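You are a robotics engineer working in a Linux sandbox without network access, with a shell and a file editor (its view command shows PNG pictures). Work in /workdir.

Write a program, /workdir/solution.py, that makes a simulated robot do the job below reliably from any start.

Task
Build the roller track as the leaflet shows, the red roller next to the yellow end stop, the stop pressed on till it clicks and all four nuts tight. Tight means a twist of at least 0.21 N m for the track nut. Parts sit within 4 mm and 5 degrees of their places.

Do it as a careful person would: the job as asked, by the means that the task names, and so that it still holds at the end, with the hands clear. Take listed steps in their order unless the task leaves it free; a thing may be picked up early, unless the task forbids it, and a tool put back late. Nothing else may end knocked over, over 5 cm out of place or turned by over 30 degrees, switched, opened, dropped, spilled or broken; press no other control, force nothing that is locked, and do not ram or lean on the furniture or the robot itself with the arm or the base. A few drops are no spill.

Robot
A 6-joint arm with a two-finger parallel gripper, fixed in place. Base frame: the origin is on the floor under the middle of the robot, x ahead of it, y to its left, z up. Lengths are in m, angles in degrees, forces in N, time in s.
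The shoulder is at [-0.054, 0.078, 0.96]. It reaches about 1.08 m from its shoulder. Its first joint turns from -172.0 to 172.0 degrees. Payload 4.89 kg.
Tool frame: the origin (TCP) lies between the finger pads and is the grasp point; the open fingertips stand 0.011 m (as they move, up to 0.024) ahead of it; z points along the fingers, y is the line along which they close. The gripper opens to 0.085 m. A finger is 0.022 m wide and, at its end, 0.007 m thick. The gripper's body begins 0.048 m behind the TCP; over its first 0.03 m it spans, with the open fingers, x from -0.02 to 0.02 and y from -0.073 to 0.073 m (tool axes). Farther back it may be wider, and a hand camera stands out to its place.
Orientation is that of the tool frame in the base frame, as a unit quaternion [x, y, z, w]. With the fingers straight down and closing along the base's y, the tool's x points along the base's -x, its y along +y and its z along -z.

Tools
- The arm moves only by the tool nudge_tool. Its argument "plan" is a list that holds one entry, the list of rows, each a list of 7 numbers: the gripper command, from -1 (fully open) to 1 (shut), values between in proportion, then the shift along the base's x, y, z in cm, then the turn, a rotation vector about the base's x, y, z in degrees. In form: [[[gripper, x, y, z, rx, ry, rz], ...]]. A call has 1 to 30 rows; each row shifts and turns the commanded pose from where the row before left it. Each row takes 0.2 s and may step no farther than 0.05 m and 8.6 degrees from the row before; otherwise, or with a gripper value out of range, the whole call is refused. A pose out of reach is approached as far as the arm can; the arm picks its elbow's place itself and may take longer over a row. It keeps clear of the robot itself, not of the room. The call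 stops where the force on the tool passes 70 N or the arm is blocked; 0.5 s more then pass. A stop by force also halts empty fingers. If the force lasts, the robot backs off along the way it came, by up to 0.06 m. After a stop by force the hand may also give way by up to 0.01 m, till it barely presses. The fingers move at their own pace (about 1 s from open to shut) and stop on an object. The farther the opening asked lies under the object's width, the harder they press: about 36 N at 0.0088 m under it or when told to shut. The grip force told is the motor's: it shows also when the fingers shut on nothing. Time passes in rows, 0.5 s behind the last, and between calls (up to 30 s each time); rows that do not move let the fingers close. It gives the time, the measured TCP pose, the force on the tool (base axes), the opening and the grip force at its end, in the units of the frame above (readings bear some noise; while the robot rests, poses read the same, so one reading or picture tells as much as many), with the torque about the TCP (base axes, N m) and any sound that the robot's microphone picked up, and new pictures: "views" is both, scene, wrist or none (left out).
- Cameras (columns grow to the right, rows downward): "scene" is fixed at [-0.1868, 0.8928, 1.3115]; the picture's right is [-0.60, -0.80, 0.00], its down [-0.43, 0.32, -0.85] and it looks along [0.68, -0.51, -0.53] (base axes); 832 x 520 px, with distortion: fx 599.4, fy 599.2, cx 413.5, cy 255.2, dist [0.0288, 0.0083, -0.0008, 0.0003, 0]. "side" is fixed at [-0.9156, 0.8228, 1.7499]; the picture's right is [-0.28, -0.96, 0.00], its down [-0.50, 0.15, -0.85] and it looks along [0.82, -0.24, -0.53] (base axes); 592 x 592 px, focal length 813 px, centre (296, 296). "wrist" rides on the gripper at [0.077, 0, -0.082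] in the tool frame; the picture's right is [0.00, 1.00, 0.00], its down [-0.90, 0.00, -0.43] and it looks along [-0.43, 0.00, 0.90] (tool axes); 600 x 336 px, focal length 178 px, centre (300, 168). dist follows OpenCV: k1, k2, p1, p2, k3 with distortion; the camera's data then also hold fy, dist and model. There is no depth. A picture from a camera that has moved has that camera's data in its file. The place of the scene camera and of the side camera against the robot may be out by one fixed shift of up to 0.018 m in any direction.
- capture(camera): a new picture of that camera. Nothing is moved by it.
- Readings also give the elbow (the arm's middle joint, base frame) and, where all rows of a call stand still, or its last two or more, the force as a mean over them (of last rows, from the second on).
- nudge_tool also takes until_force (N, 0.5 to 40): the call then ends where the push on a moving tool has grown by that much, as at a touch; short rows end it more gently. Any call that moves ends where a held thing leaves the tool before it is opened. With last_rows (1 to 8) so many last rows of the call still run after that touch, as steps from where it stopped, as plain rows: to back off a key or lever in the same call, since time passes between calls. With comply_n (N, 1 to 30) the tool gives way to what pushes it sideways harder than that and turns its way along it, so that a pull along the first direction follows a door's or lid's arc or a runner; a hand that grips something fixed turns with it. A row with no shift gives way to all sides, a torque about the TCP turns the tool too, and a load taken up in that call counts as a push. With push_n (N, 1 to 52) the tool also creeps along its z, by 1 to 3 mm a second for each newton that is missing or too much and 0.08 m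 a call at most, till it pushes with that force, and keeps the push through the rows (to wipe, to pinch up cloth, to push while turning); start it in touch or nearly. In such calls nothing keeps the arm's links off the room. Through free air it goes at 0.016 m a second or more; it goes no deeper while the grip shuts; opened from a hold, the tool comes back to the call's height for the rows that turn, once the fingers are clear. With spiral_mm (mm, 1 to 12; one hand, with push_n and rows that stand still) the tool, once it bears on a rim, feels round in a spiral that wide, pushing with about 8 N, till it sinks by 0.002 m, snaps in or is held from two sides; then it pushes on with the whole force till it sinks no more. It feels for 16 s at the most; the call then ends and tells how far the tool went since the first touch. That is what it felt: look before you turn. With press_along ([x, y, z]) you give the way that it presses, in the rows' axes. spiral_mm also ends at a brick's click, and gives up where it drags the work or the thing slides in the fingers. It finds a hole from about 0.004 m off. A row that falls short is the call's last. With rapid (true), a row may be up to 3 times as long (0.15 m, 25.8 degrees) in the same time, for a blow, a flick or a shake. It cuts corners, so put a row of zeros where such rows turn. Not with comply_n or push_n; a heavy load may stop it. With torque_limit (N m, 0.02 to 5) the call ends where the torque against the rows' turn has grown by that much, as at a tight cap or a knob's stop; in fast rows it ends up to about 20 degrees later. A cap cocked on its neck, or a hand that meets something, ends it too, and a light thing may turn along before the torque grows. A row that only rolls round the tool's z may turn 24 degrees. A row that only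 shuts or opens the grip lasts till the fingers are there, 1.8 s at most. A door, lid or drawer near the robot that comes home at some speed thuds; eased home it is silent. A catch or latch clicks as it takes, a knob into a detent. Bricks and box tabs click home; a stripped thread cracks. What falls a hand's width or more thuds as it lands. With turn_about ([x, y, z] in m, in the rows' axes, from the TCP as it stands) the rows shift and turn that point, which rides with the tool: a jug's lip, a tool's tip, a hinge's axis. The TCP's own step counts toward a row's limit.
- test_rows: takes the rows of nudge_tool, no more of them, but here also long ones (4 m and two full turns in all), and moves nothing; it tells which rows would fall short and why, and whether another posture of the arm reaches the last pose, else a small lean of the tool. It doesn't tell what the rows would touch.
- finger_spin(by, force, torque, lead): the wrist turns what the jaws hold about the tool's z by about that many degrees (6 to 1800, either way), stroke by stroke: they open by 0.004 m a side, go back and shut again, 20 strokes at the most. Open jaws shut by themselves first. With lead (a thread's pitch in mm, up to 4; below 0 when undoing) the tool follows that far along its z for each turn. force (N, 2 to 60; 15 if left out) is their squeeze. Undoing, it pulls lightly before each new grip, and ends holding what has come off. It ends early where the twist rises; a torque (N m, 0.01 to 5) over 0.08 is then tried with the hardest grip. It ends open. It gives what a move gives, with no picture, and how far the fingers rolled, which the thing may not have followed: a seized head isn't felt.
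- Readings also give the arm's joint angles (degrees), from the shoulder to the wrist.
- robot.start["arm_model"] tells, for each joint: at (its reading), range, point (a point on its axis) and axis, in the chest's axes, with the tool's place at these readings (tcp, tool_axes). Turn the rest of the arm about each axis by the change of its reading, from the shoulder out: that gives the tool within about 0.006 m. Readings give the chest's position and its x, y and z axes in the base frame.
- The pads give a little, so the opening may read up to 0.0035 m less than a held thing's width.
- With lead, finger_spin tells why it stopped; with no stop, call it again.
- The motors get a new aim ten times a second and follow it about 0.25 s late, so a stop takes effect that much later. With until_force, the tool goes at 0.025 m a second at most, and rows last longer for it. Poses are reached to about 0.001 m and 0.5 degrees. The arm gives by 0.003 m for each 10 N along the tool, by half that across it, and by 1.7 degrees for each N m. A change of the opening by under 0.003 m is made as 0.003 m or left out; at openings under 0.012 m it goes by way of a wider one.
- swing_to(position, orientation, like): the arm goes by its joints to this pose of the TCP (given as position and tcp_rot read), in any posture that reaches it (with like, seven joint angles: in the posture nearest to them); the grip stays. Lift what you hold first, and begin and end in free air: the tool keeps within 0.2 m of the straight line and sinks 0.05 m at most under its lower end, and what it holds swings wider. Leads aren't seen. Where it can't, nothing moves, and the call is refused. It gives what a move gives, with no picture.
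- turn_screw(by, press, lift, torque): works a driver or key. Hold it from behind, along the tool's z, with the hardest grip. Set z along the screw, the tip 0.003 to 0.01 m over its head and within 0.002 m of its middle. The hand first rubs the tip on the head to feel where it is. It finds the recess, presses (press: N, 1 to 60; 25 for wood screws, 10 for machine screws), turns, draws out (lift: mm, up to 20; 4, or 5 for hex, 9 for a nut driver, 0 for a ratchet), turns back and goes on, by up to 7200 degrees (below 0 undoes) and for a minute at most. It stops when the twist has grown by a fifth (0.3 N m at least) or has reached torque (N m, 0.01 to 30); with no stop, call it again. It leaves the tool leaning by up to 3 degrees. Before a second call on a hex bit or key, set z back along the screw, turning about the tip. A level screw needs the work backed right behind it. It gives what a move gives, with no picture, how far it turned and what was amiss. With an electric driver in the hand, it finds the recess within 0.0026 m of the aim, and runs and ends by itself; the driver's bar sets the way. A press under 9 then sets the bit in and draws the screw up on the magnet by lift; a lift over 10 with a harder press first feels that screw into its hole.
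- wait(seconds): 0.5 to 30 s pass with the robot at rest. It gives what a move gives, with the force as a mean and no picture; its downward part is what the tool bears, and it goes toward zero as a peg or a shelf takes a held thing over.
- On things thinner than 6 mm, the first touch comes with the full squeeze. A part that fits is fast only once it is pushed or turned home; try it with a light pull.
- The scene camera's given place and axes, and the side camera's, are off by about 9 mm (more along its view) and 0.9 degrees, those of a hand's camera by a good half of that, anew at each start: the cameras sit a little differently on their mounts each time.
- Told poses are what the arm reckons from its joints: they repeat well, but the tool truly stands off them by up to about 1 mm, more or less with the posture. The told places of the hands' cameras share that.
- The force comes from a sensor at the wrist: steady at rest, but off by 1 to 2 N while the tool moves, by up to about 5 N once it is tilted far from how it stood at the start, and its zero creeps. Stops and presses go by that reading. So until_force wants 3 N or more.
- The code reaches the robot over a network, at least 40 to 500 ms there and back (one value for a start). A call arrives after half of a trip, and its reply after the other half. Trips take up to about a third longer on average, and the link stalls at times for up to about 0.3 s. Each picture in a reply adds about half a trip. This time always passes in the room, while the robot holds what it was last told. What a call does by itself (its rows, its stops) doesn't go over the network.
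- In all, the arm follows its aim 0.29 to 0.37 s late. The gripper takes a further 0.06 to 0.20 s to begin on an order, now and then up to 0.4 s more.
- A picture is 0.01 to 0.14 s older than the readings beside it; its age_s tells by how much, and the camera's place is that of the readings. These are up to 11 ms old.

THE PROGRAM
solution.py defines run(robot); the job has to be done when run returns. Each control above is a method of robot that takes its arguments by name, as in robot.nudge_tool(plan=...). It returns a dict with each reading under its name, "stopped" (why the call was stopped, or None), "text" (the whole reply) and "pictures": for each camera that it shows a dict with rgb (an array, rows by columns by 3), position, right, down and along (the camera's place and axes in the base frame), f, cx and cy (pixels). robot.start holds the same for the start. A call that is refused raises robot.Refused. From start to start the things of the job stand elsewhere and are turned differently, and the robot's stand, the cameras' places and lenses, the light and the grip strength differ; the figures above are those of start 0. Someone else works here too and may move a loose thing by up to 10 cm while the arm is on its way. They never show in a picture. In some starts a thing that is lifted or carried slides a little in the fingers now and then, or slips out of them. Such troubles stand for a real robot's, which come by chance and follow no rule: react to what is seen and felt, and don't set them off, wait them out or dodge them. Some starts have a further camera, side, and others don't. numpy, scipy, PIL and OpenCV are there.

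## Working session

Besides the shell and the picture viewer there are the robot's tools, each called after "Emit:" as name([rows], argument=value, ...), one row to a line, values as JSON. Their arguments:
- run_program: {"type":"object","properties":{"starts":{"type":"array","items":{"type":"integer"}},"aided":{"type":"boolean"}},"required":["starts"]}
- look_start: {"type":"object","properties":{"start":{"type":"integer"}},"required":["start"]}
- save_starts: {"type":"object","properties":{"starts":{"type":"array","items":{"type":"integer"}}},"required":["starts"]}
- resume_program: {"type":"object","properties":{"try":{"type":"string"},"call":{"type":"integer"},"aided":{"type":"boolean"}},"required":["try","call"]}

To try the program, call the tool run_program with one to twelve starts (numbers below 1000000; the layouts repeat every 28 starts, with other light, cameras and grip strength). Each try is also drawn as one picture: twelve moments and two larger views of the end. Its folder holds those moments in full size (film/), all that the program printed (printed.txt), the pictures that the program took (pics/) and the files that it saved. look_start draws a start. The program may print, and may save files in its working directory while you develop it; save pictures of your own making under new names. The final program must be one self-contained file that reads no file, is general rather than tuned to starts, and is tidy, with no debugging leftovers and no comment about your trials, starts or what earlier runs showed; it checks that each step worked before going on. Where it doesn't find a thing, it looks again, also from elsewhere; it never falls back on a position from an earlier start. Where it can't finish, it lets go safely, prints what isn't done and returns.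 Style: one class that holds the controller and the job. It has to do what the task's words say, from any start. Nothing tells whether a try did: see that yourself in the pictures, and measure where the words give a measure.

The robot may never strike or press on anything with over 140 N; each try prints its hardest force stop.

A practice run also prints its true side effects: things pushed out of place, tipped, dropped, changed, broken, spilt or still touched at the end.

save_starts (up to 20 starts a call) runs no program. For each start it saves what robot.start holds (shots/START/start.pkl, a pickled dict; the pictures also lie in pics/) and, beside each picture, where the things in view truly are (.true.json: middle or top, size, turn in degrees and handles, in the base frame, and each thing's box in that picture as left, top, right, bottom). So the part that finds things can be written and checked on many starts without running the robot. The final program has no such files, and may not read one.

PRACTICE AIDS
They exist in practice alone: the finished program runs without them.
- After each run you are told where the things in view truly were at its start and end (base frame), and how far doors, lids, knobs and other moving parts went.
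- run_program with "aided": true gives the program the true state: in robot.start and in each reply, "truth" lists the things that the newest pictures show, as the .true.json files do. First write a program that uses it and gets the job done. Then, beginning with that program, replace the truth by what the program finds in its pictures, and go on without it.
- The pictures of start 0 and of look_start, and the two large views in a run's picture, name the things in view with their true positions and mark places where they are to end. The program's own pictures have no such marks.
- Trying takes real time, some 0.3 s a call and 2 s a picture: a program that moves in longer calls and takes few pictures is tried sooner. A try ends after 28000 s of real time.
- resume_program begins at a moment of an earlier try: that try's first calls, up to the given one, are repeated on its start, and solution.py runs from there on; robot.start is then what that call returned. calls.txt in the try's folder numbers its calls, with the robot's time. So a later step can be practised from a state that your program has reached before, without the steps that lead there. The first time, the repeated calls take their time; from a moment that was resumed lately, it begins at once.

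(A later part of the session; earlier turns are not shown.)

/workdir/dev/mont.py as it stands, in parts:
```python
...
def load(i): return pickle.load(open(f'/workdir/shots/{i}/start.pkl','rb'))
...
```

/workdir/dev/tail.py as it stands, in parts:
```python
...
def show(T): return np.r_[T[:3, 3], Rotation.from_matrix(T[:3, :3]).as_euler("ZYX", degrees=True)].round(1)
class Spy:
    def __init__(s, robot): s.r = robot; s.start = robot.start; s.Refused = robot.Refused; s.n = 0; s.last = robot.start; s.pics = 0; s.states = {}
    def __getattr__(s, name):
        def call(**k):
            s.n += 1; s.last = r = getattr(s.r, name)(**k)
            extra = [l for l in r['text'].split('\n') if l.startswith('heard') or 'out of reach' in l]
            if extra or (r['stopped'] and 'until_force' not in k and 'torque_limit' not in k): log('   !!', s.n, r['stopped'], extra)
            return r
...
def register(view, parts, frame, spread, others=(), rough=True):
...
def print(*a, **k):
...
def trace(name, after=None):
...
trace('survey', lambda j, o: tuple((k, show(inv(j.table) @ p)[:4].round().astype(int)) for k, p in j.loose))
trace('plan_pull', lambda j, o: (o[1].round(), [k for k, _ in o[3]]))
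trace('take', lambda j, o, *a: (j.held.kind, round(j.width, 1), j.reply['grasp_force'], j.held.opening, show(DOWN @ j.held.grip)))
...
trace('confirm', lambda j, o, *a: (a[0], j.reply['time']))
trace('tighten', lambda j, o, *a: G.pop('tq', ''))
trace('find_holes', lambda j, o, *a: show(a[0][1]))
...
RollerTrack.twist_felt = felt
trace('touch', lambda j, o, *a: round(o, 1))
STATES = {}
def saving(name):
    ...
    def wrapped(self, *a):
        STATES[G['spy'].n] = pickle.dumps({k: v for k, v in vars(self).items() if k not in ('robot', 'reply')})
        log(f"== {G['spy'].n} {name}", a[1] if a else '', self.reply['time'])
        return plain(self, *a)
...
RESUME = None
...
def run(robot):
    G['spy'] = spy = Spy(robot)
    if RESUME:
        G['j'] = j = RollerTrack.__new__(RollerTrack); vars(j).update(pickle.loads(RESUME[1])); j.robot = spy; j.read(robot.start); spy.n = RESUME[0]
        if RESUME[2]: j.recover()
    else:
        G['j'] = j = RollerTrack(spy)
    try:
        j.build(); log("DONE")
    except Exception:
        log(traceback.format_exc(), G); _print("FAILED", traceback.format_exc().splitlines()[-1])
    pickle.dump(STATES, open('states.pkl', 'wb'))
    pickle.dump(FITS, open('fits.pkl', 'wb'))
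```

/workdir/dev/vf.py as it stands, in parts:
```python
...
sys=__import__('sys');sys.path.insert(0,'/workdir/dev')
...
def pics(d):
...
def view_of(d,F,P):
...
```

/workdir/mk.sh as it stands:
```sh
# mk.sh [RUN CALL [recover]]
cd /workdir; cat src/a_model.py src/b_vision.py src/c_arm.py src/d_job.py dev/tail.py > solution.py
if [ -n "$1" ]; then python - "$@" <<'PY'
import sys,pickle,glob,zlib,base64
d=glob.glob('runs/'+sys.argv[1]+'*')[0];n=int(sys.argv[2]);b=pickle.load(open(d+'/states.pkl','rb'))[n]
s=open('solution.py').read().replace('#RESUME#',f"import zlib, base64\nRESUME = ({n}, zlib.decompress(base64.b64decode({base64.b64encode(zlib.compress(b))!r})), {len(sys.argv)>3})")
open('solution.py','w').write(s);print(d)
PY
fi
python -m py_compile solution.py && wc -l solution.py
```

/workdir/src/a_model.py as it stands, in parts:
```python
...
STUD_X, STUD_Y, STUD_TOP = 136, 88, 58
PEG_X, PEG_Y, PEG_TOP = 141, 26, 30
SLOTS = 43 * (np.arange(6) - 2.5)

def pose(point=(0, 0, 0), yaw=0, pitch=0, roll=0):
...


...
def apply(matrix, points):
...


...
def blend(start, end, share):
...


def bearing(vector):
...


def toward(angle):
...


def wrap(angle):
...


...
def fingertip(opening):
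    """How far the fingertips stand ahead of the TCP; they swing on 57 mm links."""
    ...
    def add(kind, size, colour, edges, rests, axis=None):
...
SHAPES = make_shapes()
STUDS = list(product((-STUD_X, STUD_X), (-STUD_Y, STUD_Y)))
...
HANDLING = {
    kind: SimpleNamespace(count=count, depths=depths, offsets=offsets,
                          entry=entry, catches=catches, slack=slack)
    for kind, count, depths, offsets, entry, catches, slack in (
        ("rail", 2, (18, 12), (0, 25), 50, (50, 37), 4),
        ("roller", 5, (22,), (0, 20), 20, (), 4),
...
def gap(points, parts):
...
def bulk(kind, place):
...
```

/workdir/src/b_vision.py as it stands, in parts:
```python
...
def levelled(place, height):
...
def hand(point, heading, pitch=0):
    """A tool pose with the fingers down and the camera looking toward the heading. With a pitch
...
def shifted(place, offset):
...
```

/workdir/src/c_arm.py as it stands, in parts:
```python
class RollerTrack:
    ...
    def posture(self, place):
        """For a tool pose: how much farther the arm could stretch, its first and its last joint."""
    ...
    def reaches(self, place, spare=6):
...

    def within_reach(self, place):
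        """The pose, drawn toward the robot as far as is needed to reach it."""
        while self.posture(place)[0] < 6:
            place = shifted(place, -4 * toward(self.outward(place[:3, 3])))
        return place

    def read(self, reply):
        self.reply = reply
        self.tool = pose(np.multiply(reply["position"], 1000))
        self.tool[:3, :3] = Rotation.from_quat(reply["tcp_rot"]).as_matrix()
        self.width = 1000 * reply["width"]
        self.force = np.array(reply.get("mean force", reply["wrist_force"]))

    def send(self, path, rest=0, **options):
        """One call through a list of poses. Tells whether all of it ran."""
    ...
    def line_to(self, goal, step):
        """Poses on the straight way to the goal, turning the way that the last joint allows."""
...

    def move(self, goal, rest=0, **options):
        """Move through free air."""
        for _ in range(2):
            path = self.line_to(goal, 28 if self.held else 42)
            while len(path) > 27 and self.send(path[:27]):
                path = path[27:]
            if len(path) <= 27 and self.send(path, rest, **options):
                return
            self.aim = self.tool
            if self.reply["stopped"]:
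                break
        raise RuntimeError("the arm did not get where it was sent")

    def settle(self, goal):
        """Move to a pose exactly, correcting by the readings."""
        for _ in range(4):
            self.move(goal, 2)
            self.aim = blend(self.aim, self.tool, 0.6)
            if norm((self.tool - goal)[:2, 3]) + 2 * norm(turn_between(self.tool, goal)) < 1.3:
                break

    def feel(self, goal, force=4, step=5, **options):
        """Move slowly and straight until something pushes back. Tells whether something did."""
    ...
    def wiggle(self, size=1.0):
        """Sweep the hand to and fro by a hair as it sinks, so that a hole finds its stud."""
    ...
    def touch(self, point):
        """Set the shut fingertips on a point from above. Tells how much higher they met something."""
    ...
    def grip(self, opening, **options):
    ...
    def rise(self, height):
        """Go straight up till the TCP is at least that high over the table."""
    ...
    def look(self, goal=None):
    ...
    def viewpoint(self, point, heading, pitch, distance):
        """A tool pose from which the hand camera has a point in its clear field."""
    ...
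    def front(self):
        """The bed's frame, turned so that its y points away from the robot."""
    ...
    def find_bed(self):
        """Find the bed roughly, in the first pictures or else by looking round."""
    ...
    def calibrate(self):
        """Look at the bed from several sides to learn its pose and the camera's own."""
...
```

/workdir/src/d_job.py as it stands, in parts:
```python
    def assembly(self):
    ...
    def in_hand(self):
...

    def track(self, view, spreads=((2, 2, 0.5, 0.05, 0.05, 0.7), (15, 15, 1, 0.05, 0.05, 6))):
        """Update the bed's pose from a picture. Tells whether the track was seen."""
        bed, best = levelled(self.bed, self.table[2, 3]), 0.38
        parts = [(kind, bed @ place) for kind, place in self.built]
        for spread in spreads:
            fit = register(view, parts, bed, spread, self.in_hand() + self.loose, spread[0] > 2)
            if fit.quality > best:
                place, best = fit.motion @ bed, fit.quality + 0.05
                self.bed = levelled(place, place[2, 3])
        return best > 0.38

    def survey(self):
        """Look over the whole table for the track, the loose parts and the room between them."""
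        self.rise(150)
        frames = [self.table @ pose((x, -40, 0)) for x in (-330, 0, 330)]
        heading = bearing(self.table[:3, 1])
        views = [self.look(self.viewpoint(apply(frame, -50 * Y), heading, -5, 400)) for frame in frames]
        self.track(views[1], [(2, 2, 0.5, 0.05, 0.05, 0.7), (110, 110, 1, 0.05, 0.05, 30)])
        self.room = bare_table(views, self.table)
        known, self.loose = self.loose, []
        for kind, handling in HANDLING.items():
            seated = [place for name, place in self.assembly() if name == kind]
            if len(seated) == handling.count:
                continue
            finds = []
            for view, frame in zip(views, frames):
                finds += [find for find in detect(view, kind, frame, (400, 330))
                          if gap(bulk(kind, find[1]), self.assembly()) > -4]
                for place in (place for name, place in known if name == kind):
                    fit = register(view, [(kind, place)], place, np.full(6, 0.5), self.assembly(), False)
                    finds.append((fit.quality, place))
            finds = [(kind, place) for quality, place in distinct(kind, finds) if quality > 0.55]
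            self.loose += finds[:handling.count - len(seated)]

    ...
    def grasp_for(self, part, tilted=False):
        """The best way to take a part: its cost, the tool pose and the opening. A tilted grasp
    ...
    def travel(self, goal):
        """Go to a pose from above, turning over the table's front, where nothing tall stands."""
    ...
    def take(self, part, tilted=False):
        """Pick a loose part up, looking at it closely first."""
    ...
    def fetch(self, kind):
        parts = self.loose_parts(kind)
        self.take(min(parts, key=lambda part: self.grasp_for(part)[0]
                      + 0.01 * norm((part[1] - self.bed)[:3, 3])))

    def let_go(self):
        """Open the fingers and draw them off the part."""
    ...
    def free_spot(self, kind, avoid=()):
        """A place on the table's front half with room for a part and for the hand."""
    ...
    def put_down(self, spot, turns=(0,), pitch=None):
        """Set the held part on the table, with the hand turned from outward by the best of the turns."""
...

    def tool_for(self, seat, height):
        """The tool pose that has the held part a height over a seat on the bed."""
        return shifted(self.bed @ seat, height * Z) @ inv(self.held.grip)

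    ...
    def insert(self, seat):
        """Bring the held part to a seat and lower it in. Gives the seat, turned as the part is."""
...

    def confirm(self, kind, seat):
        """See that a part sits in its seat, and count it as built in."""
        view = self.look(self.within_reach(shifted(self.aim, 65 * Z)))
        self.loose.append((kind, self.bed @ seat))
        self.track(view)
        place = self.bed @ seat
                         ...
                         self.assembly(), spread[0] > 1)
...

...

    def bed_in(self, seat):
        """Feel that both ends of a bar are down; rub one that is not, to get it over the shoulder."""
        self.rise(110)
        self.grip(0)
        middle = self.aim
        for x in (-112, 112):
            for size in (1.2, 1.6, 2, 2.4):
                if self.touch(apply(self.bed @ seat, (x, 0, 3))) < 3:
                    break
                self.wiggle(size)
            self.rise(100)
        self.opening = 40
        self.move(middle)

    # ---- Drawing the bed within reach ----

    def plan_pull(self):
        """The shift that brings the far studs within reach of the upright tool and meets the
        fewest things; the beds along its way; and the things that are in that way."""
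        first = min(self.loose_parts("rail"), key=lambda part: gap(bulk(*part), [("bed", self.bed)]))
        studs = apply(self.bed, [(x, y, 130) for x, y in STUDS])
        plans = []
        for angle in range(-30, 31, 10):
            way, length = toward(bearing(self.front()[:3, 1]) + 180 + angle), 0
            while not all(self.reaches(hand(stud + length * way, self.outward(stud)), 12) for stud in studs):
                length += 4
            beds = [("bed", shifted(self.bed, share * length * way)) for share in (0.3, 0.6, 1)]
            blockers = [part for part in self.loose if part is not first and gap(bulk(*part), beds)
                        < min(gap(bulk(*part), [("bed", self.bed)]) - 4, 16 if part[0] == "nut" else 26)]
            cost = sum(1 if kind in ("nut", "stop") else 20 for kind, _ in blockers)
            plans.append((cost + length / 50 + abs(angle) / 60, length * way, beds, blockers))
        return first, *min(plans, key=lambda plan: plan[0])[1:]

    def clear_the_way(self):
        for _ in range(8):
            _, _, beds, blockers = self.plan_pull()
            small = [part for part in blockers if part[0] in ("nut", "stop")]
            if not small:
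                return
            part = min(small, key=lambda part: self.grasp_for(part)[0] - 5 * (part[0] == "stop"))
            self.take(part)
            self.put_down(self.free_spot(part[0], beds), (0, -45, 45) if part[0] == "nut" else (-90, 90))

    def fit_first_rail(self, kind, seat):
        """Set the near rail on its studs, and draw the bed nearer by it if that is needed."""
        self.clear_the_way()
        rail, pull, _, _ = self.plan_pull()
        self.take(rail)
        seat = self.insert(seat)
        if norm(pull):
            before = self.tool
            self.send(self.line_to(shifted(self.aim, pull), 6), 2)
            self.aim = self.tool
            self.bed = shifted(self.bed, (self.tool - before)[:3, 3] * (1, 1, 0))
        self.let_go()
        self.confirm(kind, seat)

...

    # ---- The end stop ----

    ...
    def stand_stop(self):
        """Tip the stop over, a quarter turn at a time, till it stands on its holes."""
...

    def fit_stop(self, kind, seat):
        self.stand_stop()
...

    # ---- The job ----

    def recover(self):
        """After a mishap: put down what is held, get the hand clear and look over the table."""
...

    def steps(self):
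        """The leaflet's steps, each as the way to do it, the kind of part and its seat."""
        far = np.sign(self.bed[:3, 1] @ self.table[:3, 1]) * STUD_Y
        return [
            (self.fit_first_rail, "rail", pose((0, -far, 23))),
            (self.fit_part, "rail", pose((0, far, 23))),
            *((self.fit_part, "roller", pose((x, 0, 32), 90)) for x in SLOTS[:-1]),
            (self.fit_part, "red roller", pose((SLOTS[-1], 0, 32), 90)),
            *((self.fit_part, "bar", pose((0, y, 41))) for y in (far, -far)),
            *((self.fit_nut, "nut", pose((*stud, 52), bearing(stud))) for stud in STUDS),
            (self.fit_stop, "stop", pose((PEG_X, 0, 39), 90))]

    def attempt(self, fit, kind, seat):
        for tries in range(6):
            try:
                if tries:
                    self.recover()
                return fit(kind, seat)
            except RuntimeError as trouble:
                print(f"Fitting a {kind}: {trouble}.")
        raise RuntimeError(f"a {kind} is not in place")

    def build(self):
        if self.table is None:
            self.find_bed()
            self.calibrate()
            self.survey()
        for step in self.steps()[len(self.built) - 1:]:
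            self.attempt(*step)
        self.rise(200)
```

View /workdir/v/a.png

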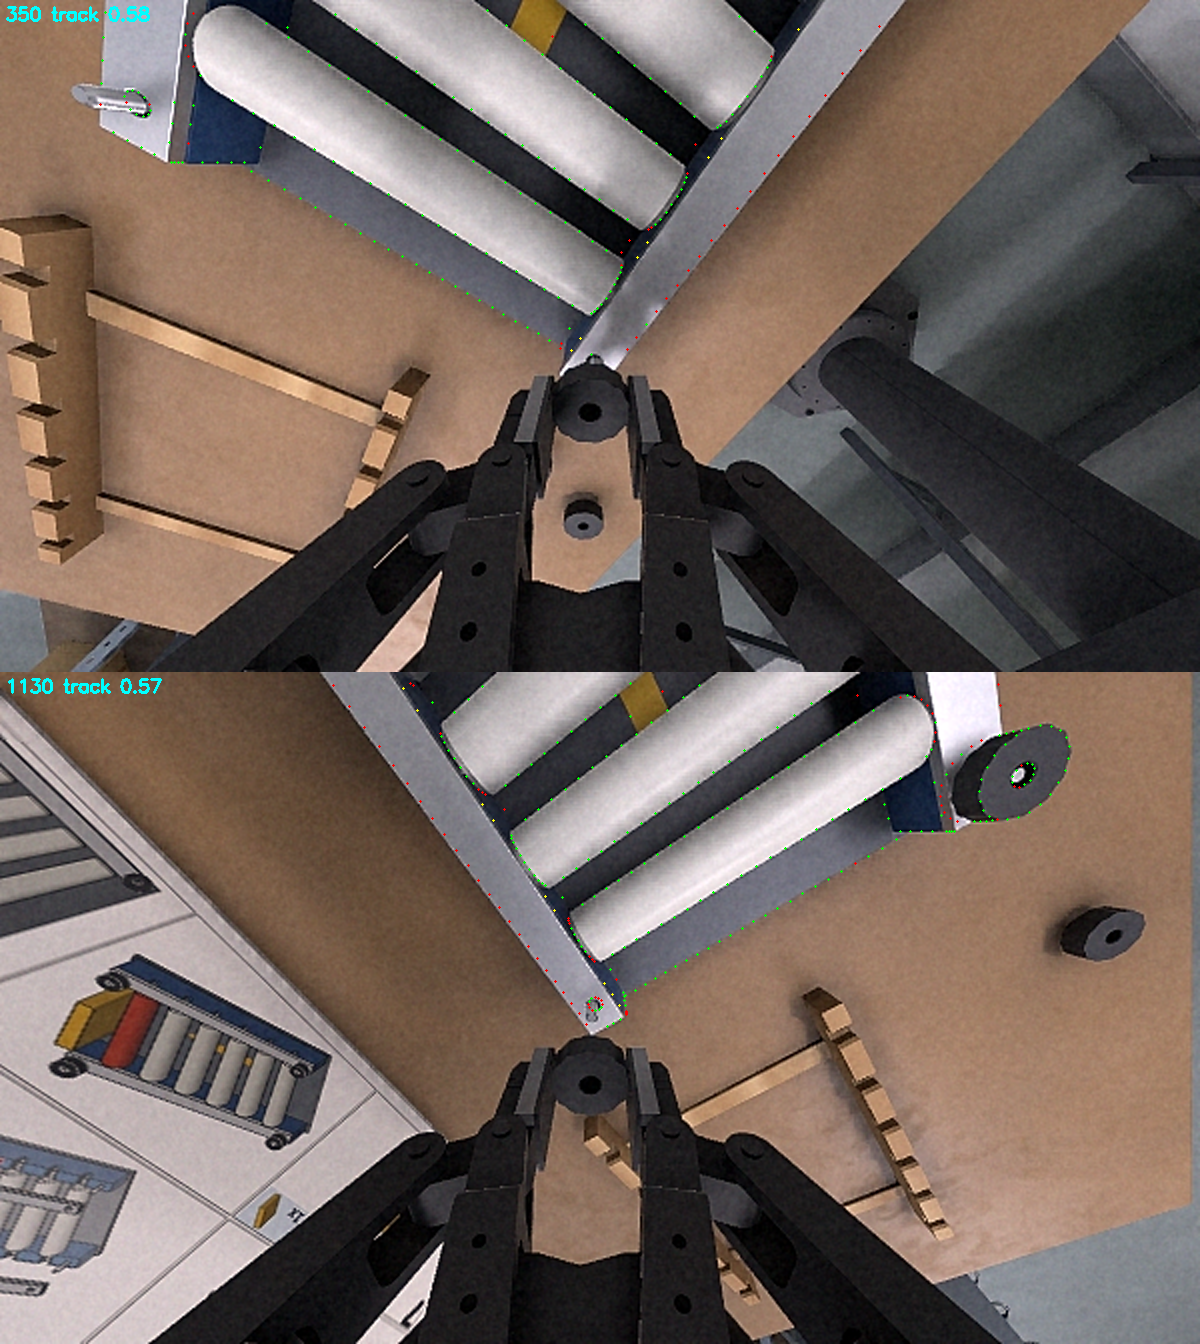

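```bash
cd /workdir && cat dev/lib.py | head -30; cat > dev/t9.py <<'E'
import sys;sys.path.insert(0,'/workdir/dev')
from vf import *
d='/workdir/runs/015_start11';FS=pickle.load(open(d+'/fits.pkl','rb'));P=pics(d)
ref=pose((836,-145.6,740),-93.1)
seen=set()
for F in FS:
    if F['who']!='track' or F['n']<120 or F['n'] in seen: continue
    seen.add(F['n'])
    if len(seen)%2 and F['n']<330: continue
    v=view_of(d,F,P);fr=F['frame'];out=[]
    parts=[(k,ref@inv(fr)@p) for k,p in F['parts']]
    oth=list(F['others'])
    loc=apply(inv(ref),F['tool'][:3,3]);loc[2]=44
    for mode in (0,1):
        ps=[p for p in parts if not(mode and 'roller' in p[0])];os_=oth+[p for p in parts if mode and 'roller' in p[0]]
        for sp in ((2,2,.5,.05,.05,.7),(15,15,1,.05,.05,6)):
            f=register(v,ps,ref,sp,os_,sp[0]>2)
            out.append(f"{f.quality:.2f} {(apply(inv(ref)@f.motion@ref,loc)-loc).round(1)}")
    print(F['n'],len(parts),loc[:2].round(),' | '.join(out))
E
python dev/t9.py
```

```text
import sys,json,glob,time,pickle
exec(open('/workdir/src/a_model.py').read()+open('/workdir/src/b_vision.py').read())
CAM=np.eye(4);CAM[:3,:3]=np.transpose([[0,1,0],[-.9031,0,-.4295],[-.4295,0,.9031]]);CAM[:3,3]=77,0,-81.5
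def loadpic(f):
    j=json.load(open(f[:-4]+'.json')); j['rgb']=cv2.imread(f)[:,:,::-1].copy(); return j
def loadview(f,mount=np.eye(4),gain=1,opening=85):
    p=loadpic(f) if isinstance(f,str) else f
    v=make_view(p,mount,gain)
    return make_view(p,mount,gain,v.told@inv(CAM),opening) if p['rgb'].shape[0]==336 else v
def draw(v,groups,sc=1.5,others=()):
    im=v.rgb.clip(0,255).astype(np.uint8);im[v.hidden]=(im[v.hidden]*.7+[40,0,40]).astype(np.uint8)
    im=cv2.resize(im,None,fx=sc,fy=sc,interpolation=cv2.INTER_CUBIC)
    for parts,txt in groups:
        e=outline(v,parts,others)
        for p,s in zip(e.pixels,e.sharp): cv2.circle(im,tuple(((p+.5)*sc-.5).round().astype(int).tolist()),1,(0,255,0) if s else (255,0,0),-1)
        c=project(v,parts[0][1][:3,3]).clip(0,2000)*sc;cv2.putText(im,txt,tuple(c.astype(int).tolist()),0,.5,(0,255,255),1)
    return im
def tile(ims,out,cols=2):
    ims=list(ims);h=max(i.shape[0] for i in ims);w=max(i.shape[1] for i in ims)
    ims=[np.pad(i,((0,h-i.shape[0]),(0,w-i.shape[1]),(0,0))) for i in ims]
    while len(ims)%cols: ims.append(0*ims[0])
    cv2.imwrite(out,np.vstack([np.hstack(ims[i:i+cols]) for i in range(0,len(ims),cols)])[:,:,::-1])
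def show(T): return np.r_[T[:3,3],Rotation.from_matrix(T[:3,:3]).as_euler('ZYX',degrees=True)].round(2)
np.set_printoptions(suppress=True,linewidth=200)
132 2 [-4. 87.] 0.89 [ 0.8 -0.9  0.3] | 0.89 [ 0.8 -0.9  0.4] | 0.89 [ 0.8 -0.9  0.3] | 0.89 [ 0.8 -0.9  0.4]
147 2 [-4. 87.] 0.63 [ 0.7 -0.7  0.2] | 0.63 [ 0.7 -0.6  0.3] | 0.63 [ 0.7 -0.7  0.2] | 0.63 [ 0.7 -0.6  0.3]
160 3 [-107.   -0.] 0.83 [ 0.4 -0.7  0.7] | 0.86 [ 0.4 -0.7  0.8] | 0.83 [ 0.4 -0.7  0.7] | 0.86 [ 0.4 -0.7  0.8]
178 4 [-64.   0.] 0.79 [ 0.4 -0.4  0.7] | 0.78 [ 0.4 -0.5  0.8] | 0.80 [ 0.5 -0.6  0.7] | 0.78 [ 0.5 -0.6  0.8]
185 4 [-64.  -1.] 0.78 [-0.1 -0.4  0.5] | 0.79 [-0.2 -0.4  0.6] | 0.80 [-0.2 -0.4  0.6] | 0.80 [-0.3 -0.5  0.7]
199 5 [-21.  -1.] 0.64 [-0.1 -0.5  0.5] | 0.65 [-0.1 -0.6  0.5] | 0.74 [-0.1 -0.5  0.5] | 0.73 [-0.1 -0.5  0.6]
218 6 [21. -1.] 0.58 [-0.4 -0.7  0.7] | 0.58 [-0.4 -0.7  0.8] | 0.68 [-0.4 -0.7  0.7] | 0.69 [-0.4 -0.7  0.8]
225 6 [22. -1.] 0.77 [-0.5 -0.5  0.6] | 0.76 [-0.5 -0.5  0.7] | 0.76 [-0.4 -0.5  0.6] | 0.76 [-0.4 -0.5  0.8]
239 7 [64. -2.] 0.57 [-0.2 -1.   0.9] | 0.57 [-0.1 -1.1  0.9] | 0.72 [-0.1 -1.1  0.8] | 0.72 [-0.1 -1.1  0.9]
258 8 [107.  -2.] 0.58 [-0.3 -1.1  0.7] | 0.56 [-0.2 -1.1  0.8] | 0.73 [-0.3 -1.1  0.6] | 0.77 [-0.2 -1.1  0.8]
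265 8 [108.  -0.] 0.65 [-0.8 -0.8  0.6] | 0.65 [-0.7 -0.8  0.8] | 0.66 [-0.6 -1.   0.7] | 0.67 [-0.6 -0.9  0.9]
279 9 [-53.  86.] 0.69 [-0.3 -1.   0.1] | 0.69 [-0.3 -1.   0. ] | 0.84 [-0.5 -1.1  0. ] | 0.81 [-0.3 -1.4 -0.1]
315 10 [-52. -90.] 0.68 [-0.7  0.2 -0.2] | 0.64 [-0.7  0.3 -0.4] | 0.83 [-0.9  0.1 -0.2] | 0.83 [-0.9  0.4 -0.4]
339 10 [-61. -87.] 0.59 [-1.3  0.5  0.1] | 0.59 [-1.3  0.5  0.1] | 0.56 [-1.3  0.7  0. ] | 0.58 [-1.4  0.3  0.4]
349 11 [-138.  -87.] 0.52 [-0.7  0.7 -0.2] | 0.52 [-0.7  1.   0.2] | 0.70 [0.1 0.8 0.4] | 0.76 [0.3 0.7 0.6]
350 11 [-136.  -86.] 0.48 [-0.9  0.8 -0.2] | 0.54 [-0.7  1.7 -0.6] | 0.65 [0.2 0.6 0.4] | 0.65 [0.6 0.5 0.6]
1130 12 [-137.   90.] 0.59 [-0.1 -0.1  0.1] | 0.63 [-0.2 -0.2  0.1] | 0.75 [0.6 0.2 0.5] | 0.74 [0.9 0.2 0.6]
1131 12 [-135.   87.] 0.63 [-0.1 -0.4 -0.6] | 0.61 [-0.2 -0.5 -0.8] | 0.77 [1.1 0.6 0.4] | 0.73 [1.3 0.7 0.5]
1360 13 [136. -89.] 0.45 [-1.2 -0.5 -0. ] | 0.42 [-1.2 -0.4 -0. ] | 0.66 [-0.5 -0.4 -0.1] | 0.63 [-0.4 -0.4 -0.2]
1361 13 [136. -88.] 0.52 [-0.4 -0.5 -0. ] | 0.55 [-0.4 -0.5 -0.1] | 0.66 [ 0.1 -0.6 -0.1] | 0.67 [ 0.2 -0.5 -0.1]
2039 14 [135.  86.] 0.55 [-1.  -0.7  0.4] | 0.56 [-1.1 -0.7  0.6] | 0.62 [-0.2 -1.2  0. ] | 0.64 [-0.4 -1.1  0.1]
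2040 14 [134.  87.] 0.47 [-0.5 -0.7  0.4] | 0.49 [-0.8 -1.1  0.6] | 0.60 [ 0.4 -1.5  0.2] | 0.68 [ 0.4 -1.5  0.2]
2273 15 [  1. -55.] 0.77 [-1.  -0.2 -0. ] | 0.77 [-1.  -0.2  0. ] | 0.65 [-0.2 -0.2  0.1] | 0.65 [-0.2 -0.3  0.2]
2278 15 [  1. -54.] 0.77 [-1.2 -0.4 -0. ] | 0.77 [-1.2 -0.4 -0. ] | 0.64 [-0.5 -0.4  0.1] | 0.64 [-0.5 -0.4  0.2]
2283 15 [  1. -55.] 0.73 [-0.9 -0.1  0. ] | 0.75 [-0.9 -0.1  0. ] | 0.65 [-0.2 -0.1  0.1] | 0.65 [-0.2 -0.2  0.2]
2288 15 [  2. -55.] 0.78 [-1.  -0.3  0. ] | 0.78 [-1.  -0.3  0.1] | 0.63 [-0.3 -0.2  0.2] | 0.65 [-0.3 -0.3  0.4]
2293 15 [  1. -55.] 0.72 [-0.9 -0.3 -0. ] | 0.73 [-1.  -0.3 -0.1] | 0.64 [-0.1 -0.3  0.1] | 0.65 [-0.1 -0.3  0.2]
```

```bash
cd /workdir && cp -r src src_bak1 && python - <<'E'
import re
def sub(f,a,b):
    s=open(f).read(); assert s.count(a)==1,(f,a,s.count(a)); open(f,'w').write(s.replace(a,b))
def between(f,a,b,new):
    s=open(f).read(); i=s.index(a); k=s.index(b,i) if b else len(s); open(f,'w').write(s[:i]+new+s[k:])
C='src/c_arm.py';D='src/d_job.py'
between(C,'    def within_reach','    def read(','''    def within_reach(self, place, spare=6):
        """The pose, drawn toward the robot as far as is needed to reach it."""
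        for _ in range(6):
            lack = max(0, spare - self.posture(place)[0])
            place = shifted(place, -lack * toward(self.outward(place[:3, 3])))
        return place

''')
between(C,'    def move(','    def settle(','''    def move(self, goal, rest=0, **options):
        """Move through free air, bending the way inward where it would leave the arm's reach."""
        for _ in range(2):
            path, last = [], self.aim
            for place in self.line_to(goal, 28 if self.held else 42):
                place = self.within_reach(place, 2)
                count = int(norm((place - last)[:3, 3]) / 48) + 1
                path += [blend(last, place, (index + 1) / count) for index in range(count)]
                last = place
            while len(path) > 27 and self.send(path[:27]):
                path = path[27:]
            if len(path) <= 27 and self.send(path, rest, **options):
                return
            self.aim = self.tool
            if self.reply["stopped"]:
                break
        raise RuntimeError("the arm did not get where it was sent")

''')
between(D,'    def track(','    def survey(','''    def track(self, view, spreads=((2, 2, 0.5, 0.05, 0.05, 0.7), (15, 15, 1, 0.05, 0.05, 6))):
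        """Update the bed's pose from a picture. Tells whether the track was seen."""
        bed, best = levelled(self.bed, self.table[2, 3]), 0.38
        firm = [(kind, bed @ place) for kind, place in self.built if "roller" not in kind]
        rollers = [part for part in self.assembly() if "roller" in part[0]]
        for spread in spreads:
            fit = register(view, firm, bed, spread, rollers + self.in_hand() + self.loose, spread[0] > 2)
            if fit.quality > best:
                place, best = fit.motion @ bed, fit.quality + 0.05
                self.bed = levelled(place, place[2, 3])
        return best > 0.38

''')
between(D,'    def confirm(','    def bed_in(','''    def offset_from(self, kind, seat, view):
        """How far the part that a picture shows at a seat is off it; infinite if none is there."""
        place = self.bed @ seat
        self.loose.append((kind, place))
        self.track(view)
        self.loose.pop()
        place = self.bed @ seat
        fits = [register(view, [(kind, place)], levelled(place, place[2, 3]), spread,
                         self.assembly(), spread[0] > 1)
                for spread in ((1, 1, 1, 0.2, 0.2, 0.3), (5, 5, 20, 1, 5, 2))]
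        fit = fits[1] if fits[1].quality > fits[0].quality + 0.08 else fits[0]
        if fit.quality < 0.4:
            return np.inf
        return norm(bulk(kind, fit.motion @ place) - bulk(kind, place), axis=1).max()

    def lies_at(self, kind, seat):
        """Tells whether a part has come to rest in its seat, or on its pins just over it."""
        point = apply(self.bed @ seat, (0, 0, 0))
        goal = self.viewpoint(point, self.outward(point), -15, 240)
        self.travel(goal)
        return self.offset_from(kind, seat, self.look(goal)) < HANDLING[kind].slack

    def confirm(self, kind, seat):
        """See that a part sits in its seat, and count it as built in."""
        view = self.look(self.within_reach(shifted(self.aim, 65 * Z)))
        if self.offset_from(kind, seat, view) > 4.5:
            raise RuntimeError(f"the {kind} does not sit right")
        self.built.append((kind, seat))

''')
between(D,'    def bed_in(','    # ---- Drawing','''    def bed_in(self, seat):
        """Feel that both ends of a bar are down; rub one that is not, to get it over the shoulder."""
        self.rise(110)
        self.grip(0)
        for x in (-112, 112):
            for size in (1.2, 1.6, 2, 2.4):
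                if self.touch(apply(self.bed @ seat, (x, 0, 3))) < 3:
                    break
                self.wiggle(size)
            self.rise(100)

''')
between(D,'    def plan_pull(','    # ---- The end stop','''    def plan_pull(self):
        """The shift that brings the far studs within reach of the upright tool and meets the
        fewest things; the beds along its way; and the small things that are in that way."""
        studs = apply(self.bed, [(x, y, 130) for x, y in STUDS])
        plans = []
        for angle in range(-30, 31, 10):
            way, length = toward(bearing(self.front()[:3, 1]) + 180 + angle), 0
            while not all(self.reaches(hand(stud + length * way, self.outward(stud)), 12 if length else 8)
                          for stud in studs):
                length += 4
            beds = [("bed", shifted(self.bed, share * length * way)) for share in (0.3, 0.6, 1)]
            blockers = [part for part in self.loose if gap(bulk(*part), beds)
                        < min(gap(bulk(*part), [("bed", self.bed)]) - 4, 16 if part[0] == "nut" else 26)]
            small = [part for part in blockers if part[0] in ("nut", "stop")]
            cost = 20 * len(blockers) - 19 * len(small) + length / 50 + abs(angle) / 60
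            plans.append((cost, length * way, beds, small))
        return min(plans, key=lambda plan: plan[0])[1:]

    def draw_near(self):
        """Where the arm can't reach all studs, clear the way and pull the bed by its near rail."""
        for _ in range(10):
            pull, beds, blockers = self.plan_pull()
            if not pull.any():
                return
            if blockers:
                part = min(blockers, key=lambda part: self.grasp_for(part)[0] - 5 * (part[0] == "stop"))
                self.take(part)
                self.put_down(self.free_spot(part[0], beds), (0, -45, 45) if part[0] == "nut" else (-90, 90))
            else:
                self.pull_bed(pull)
        raise RuntimeError("the bed could not be drawn within reach")

    def pull_bed(self, pull):
        rail = self.bed @ self.built[1][1]
        tool = self.hand_over(apply(rail, -3 * Z) + fingertip(20) * Z, bearing(rail[:3, 0]))
        self.opening = 36
        self.travel(shifted(tool, 70 * Z))
        if not self.track(self.look(shifted(tool, 70 * Z))):
            raise RuntimeError("the track is not where it was seen")
        tool = self.bed @ self.built[1][1] @ inv(rail) @ tool
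        self.move(shifted(tool, 28 * Z))
        if self.feel(tool, 6, 6):
            raise RuntimeError("something is in the way to the rail")
        self.grip(0)
        before = self.tool
        self.send(self.line_to(shifted(self.aim, pull), 6), 2)
        self.aim = self.tool
        self.bed = shifted(self.bed, (self.tool - before)[:3, 3] * (1, 1, 0))
        self.grip(36)
        if not self.track(self.look(shifted(self.aim, 100 * Z))):
            raise RuntimeError("the track is not where it was pulled")

    # ---- The nuts ----

    def tighten(self, tips):
        """Run a nut down its stud, stroke by stroke, and pull it tight."""
        outward, width = self.outward(tips), SHAPES["nut"].size[1]

        def turn_to(end, step, opening, **options):
            start = wrap(bearing(-self.tool[:3, 0]) - outward)
            turns = np.linspace(start, end, int(abs(end - start) / step) + 2)
            self.opening = opening
            self.send([hand(tips + fingertip(width) * Z, outward + turn) for turn in turns], **options)
            if self.reply["stopped"]:
                self.aim = self.tool
            return "torque" in (self.reply["stopped"] or "")

        def stroke(span, step, opening, torque):
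            """Tells whether the nut held against the torque."""
            tips[2] = max(tips[2] - 2, self.bed[2, 3] + 47)
            turn_to(span / 2, 24.5, 38, rapid=True)
            stopped = turn_to(-span / 2, step, opening, rapid=step > 8, torque_limit=torque)
            if abs(self.width - width) > 1.5:
                raise RuntimeError("the nut is not on its stud")
            return stopped

        torques = [0.35, 0.35, 0.31]
        for _ in range(18):
            if (stroke(240, 24.5, width - 2.5, 0.1)
                    and stroke(68, 2.5, 0, torques.pop(0) if torques else 0.27)):
                return
        raise RuntimeError("the nut did not get tight")

''')
between(D,'    def fit_stop(','    # ---- The job','''    def press(self, seat):
        """Press the stop down with the shut fingertips till it clicks."""
        self.rise(110)
        self.grip(0)
        self.touch(apply(self.bed @ seat, 31 * Z))
        while "heard" not in self.reply["text"] and self.force[2] < 58:
            if self.aim[2, 3] < self.tool[2, 3] - 25 or not self.send([shifted(self.aim, -1.5 * Z)], 2):
                break
        self.aim = self.tool

''')
between(D,'    def steps(',None,'''    def steps(self):
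        """The leaflet's steps, each as the kind of part and its seat."""
        far = np.sign(self.bed[:3, 1] @ self.table[:3, 1]) * STUD_Y
        return [
            *(("rail", pose((0, y, 23))) for y in (-far, far)),
            *(("roller", pose((x, 0, 32), 90)) for x in SLOTS[:-1]),
            ("red roller", pose((SLOTS[-1], 0, 32), 90)),
            *(("bar", pose((0, y, 41))) for y in (far, -far)),
            *(("nut", pose((*stud, 52), bearing(stud))) for stud in STUDS),
            ("stop", pose((PEG_X, 0, 39), 90))]

    def fit(self, kind, seat, again):
        """Build one part in. After a mishap it may lie in its seat already."""
        place = self.bed @ seat
        if again and self.lies_at(kind, seat):
            tips = place[:3, 3] + 3 * Z
            self.opening = 38
            goal = self.hand_over(tips + (fingertip(28) + SHAPES[kind].size[2] / 2 + 15) * Z, bearing(place[:3, 0]))
            self.travel(goal)
            self.move(goal)
        else:
            if len(self.built) > 1:
                self.draw_near()
            if kind == "stop":
                self.stand_stop()
            self.fetch(kind)
            self.insert(seat)
            tips = apply(self.tool, fingertip(self.width) * Z)
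            if kind != "nut":
                self.let_go()
            self.held = None
        above = self.aim
        if kind == "bar":
            self.bed_in(seat)
        elif kind == "nut":
            self.tighten(tips)
            self.grip(38)
        elif kind == "stop":
            self.press(seat)
        self.rise(100)
        self.opening = 40
        self.confirm(kind, seat, above)

    def attempt(self, kind, seat):
        for tries in range(TRIES):
            try:
                if tries:
                    self.recover()
                return self.fit(kind, seat, tries > 0)
            except RuntimeError as trouble:
                print(f"Fitting a {kind}: {trouble}.")
        raise RuntimeError(f"a {kind} is not in place")

    def build(self):
        if self.table is None:
            self.find_bed()
            self.calibrate()
            self.survey()
        for step in self.steps()[len(self.built) - 1:]:
            self.attempt(*step)
        self.rise(200)
''')
sub(D,'''    def confirm(self, kind, seat):
        """See that a part sits in its seat, and count it as built in."""
        view = self.look(self.within_reach(shifted(self.aim, 65 * Z)))
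''','''    def confirm(self, kind, seat, above):
        """See that a part sits in its seat, and count it as built in."""
        view = self.look(self.within_reach(shifted(above, (90 if kind == "nut" else 65) * Z)))
''')
sub(D,'''        self.rise(100)
        self.opening = 40
        self.confirm(kind, seat, above)''','''        if kind in ("bar", "nut", "stop"):
            self.rise(110)
            self.opening = 40
        self.confirm(kind, seat, above)''')
sub(D,'''    def tool_for(self''','''    def hand_over(self, point, heading):
        """The upright tool pose at a point, along a heading or against it, as suits the arm."""
        return min((hand(point, heading + turn) for turn in (0, 180)),
                   key=lambda place: abs(self.posture(place)[2]))

    def tool_for(self''')
sub('src/a_model.py','SLOTS = 43','TRIES = 6\nSLOTS = 43')
T='dev/tail.py'
sub(T,"trace('plan_pull', lambda j, o: (o[1].round(), [k for k, _ in o[3]]))","trace('pull_bed', lambda j, o, *a: (a[0].round(), show(j.bed)[:4]))\nTRIES = 4")
between(T,"trace('tighten'","trace('touch'","""trace('tighten', lambda j, o, *a: (j.reply['ft_torque'], j.reply['grasp_force'], j.reply['time']))
trace('find_holes', lambda j, o, *a: show(a[0][1]))
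trace('press', lambda j, o, *a: (j.force.round(1), show(inv(j.bed) @ j.tool)[:3]))
trace('offset_from', lambda j, o, *a: round(o, 1))
""")
sub(T,"a[1] if a else ''","a[0] if a else ''")
sub(T,"s.n += 1; s.last","""if s.n > s.cap: raise KeyError('call cap')
            s.n += 1; s.last""")
sub(T,"s.states = {}","s.cap = 850")
sub(T,"spy.n = RESUME[0]","spy.n = RESUME[0]; spy.cap = spy.n + 600")
E
sh mk.sh
```

```text
1430 solution.py
```

```bash
cd /workdir && python - <<'E'
def sub(f,a,b):
    s=open(f).read(); assert s.count(a)==1,(f,a,s.count(a)); open(f,'w').write(s.replace(a,b))
D='src/d_job.py'
sub(D,"+ 0.01 * norm((part[1] - self.bed)[:3, 3])))","+ 0.05 * gap(bulk(*part), [(\"bed\", self.bed)])))")
sub(D,"if len(self.built) > 1:","if len(self.built) in (2, 3):")
E
sh mk.sh
```

```text
1430 solution.py
```

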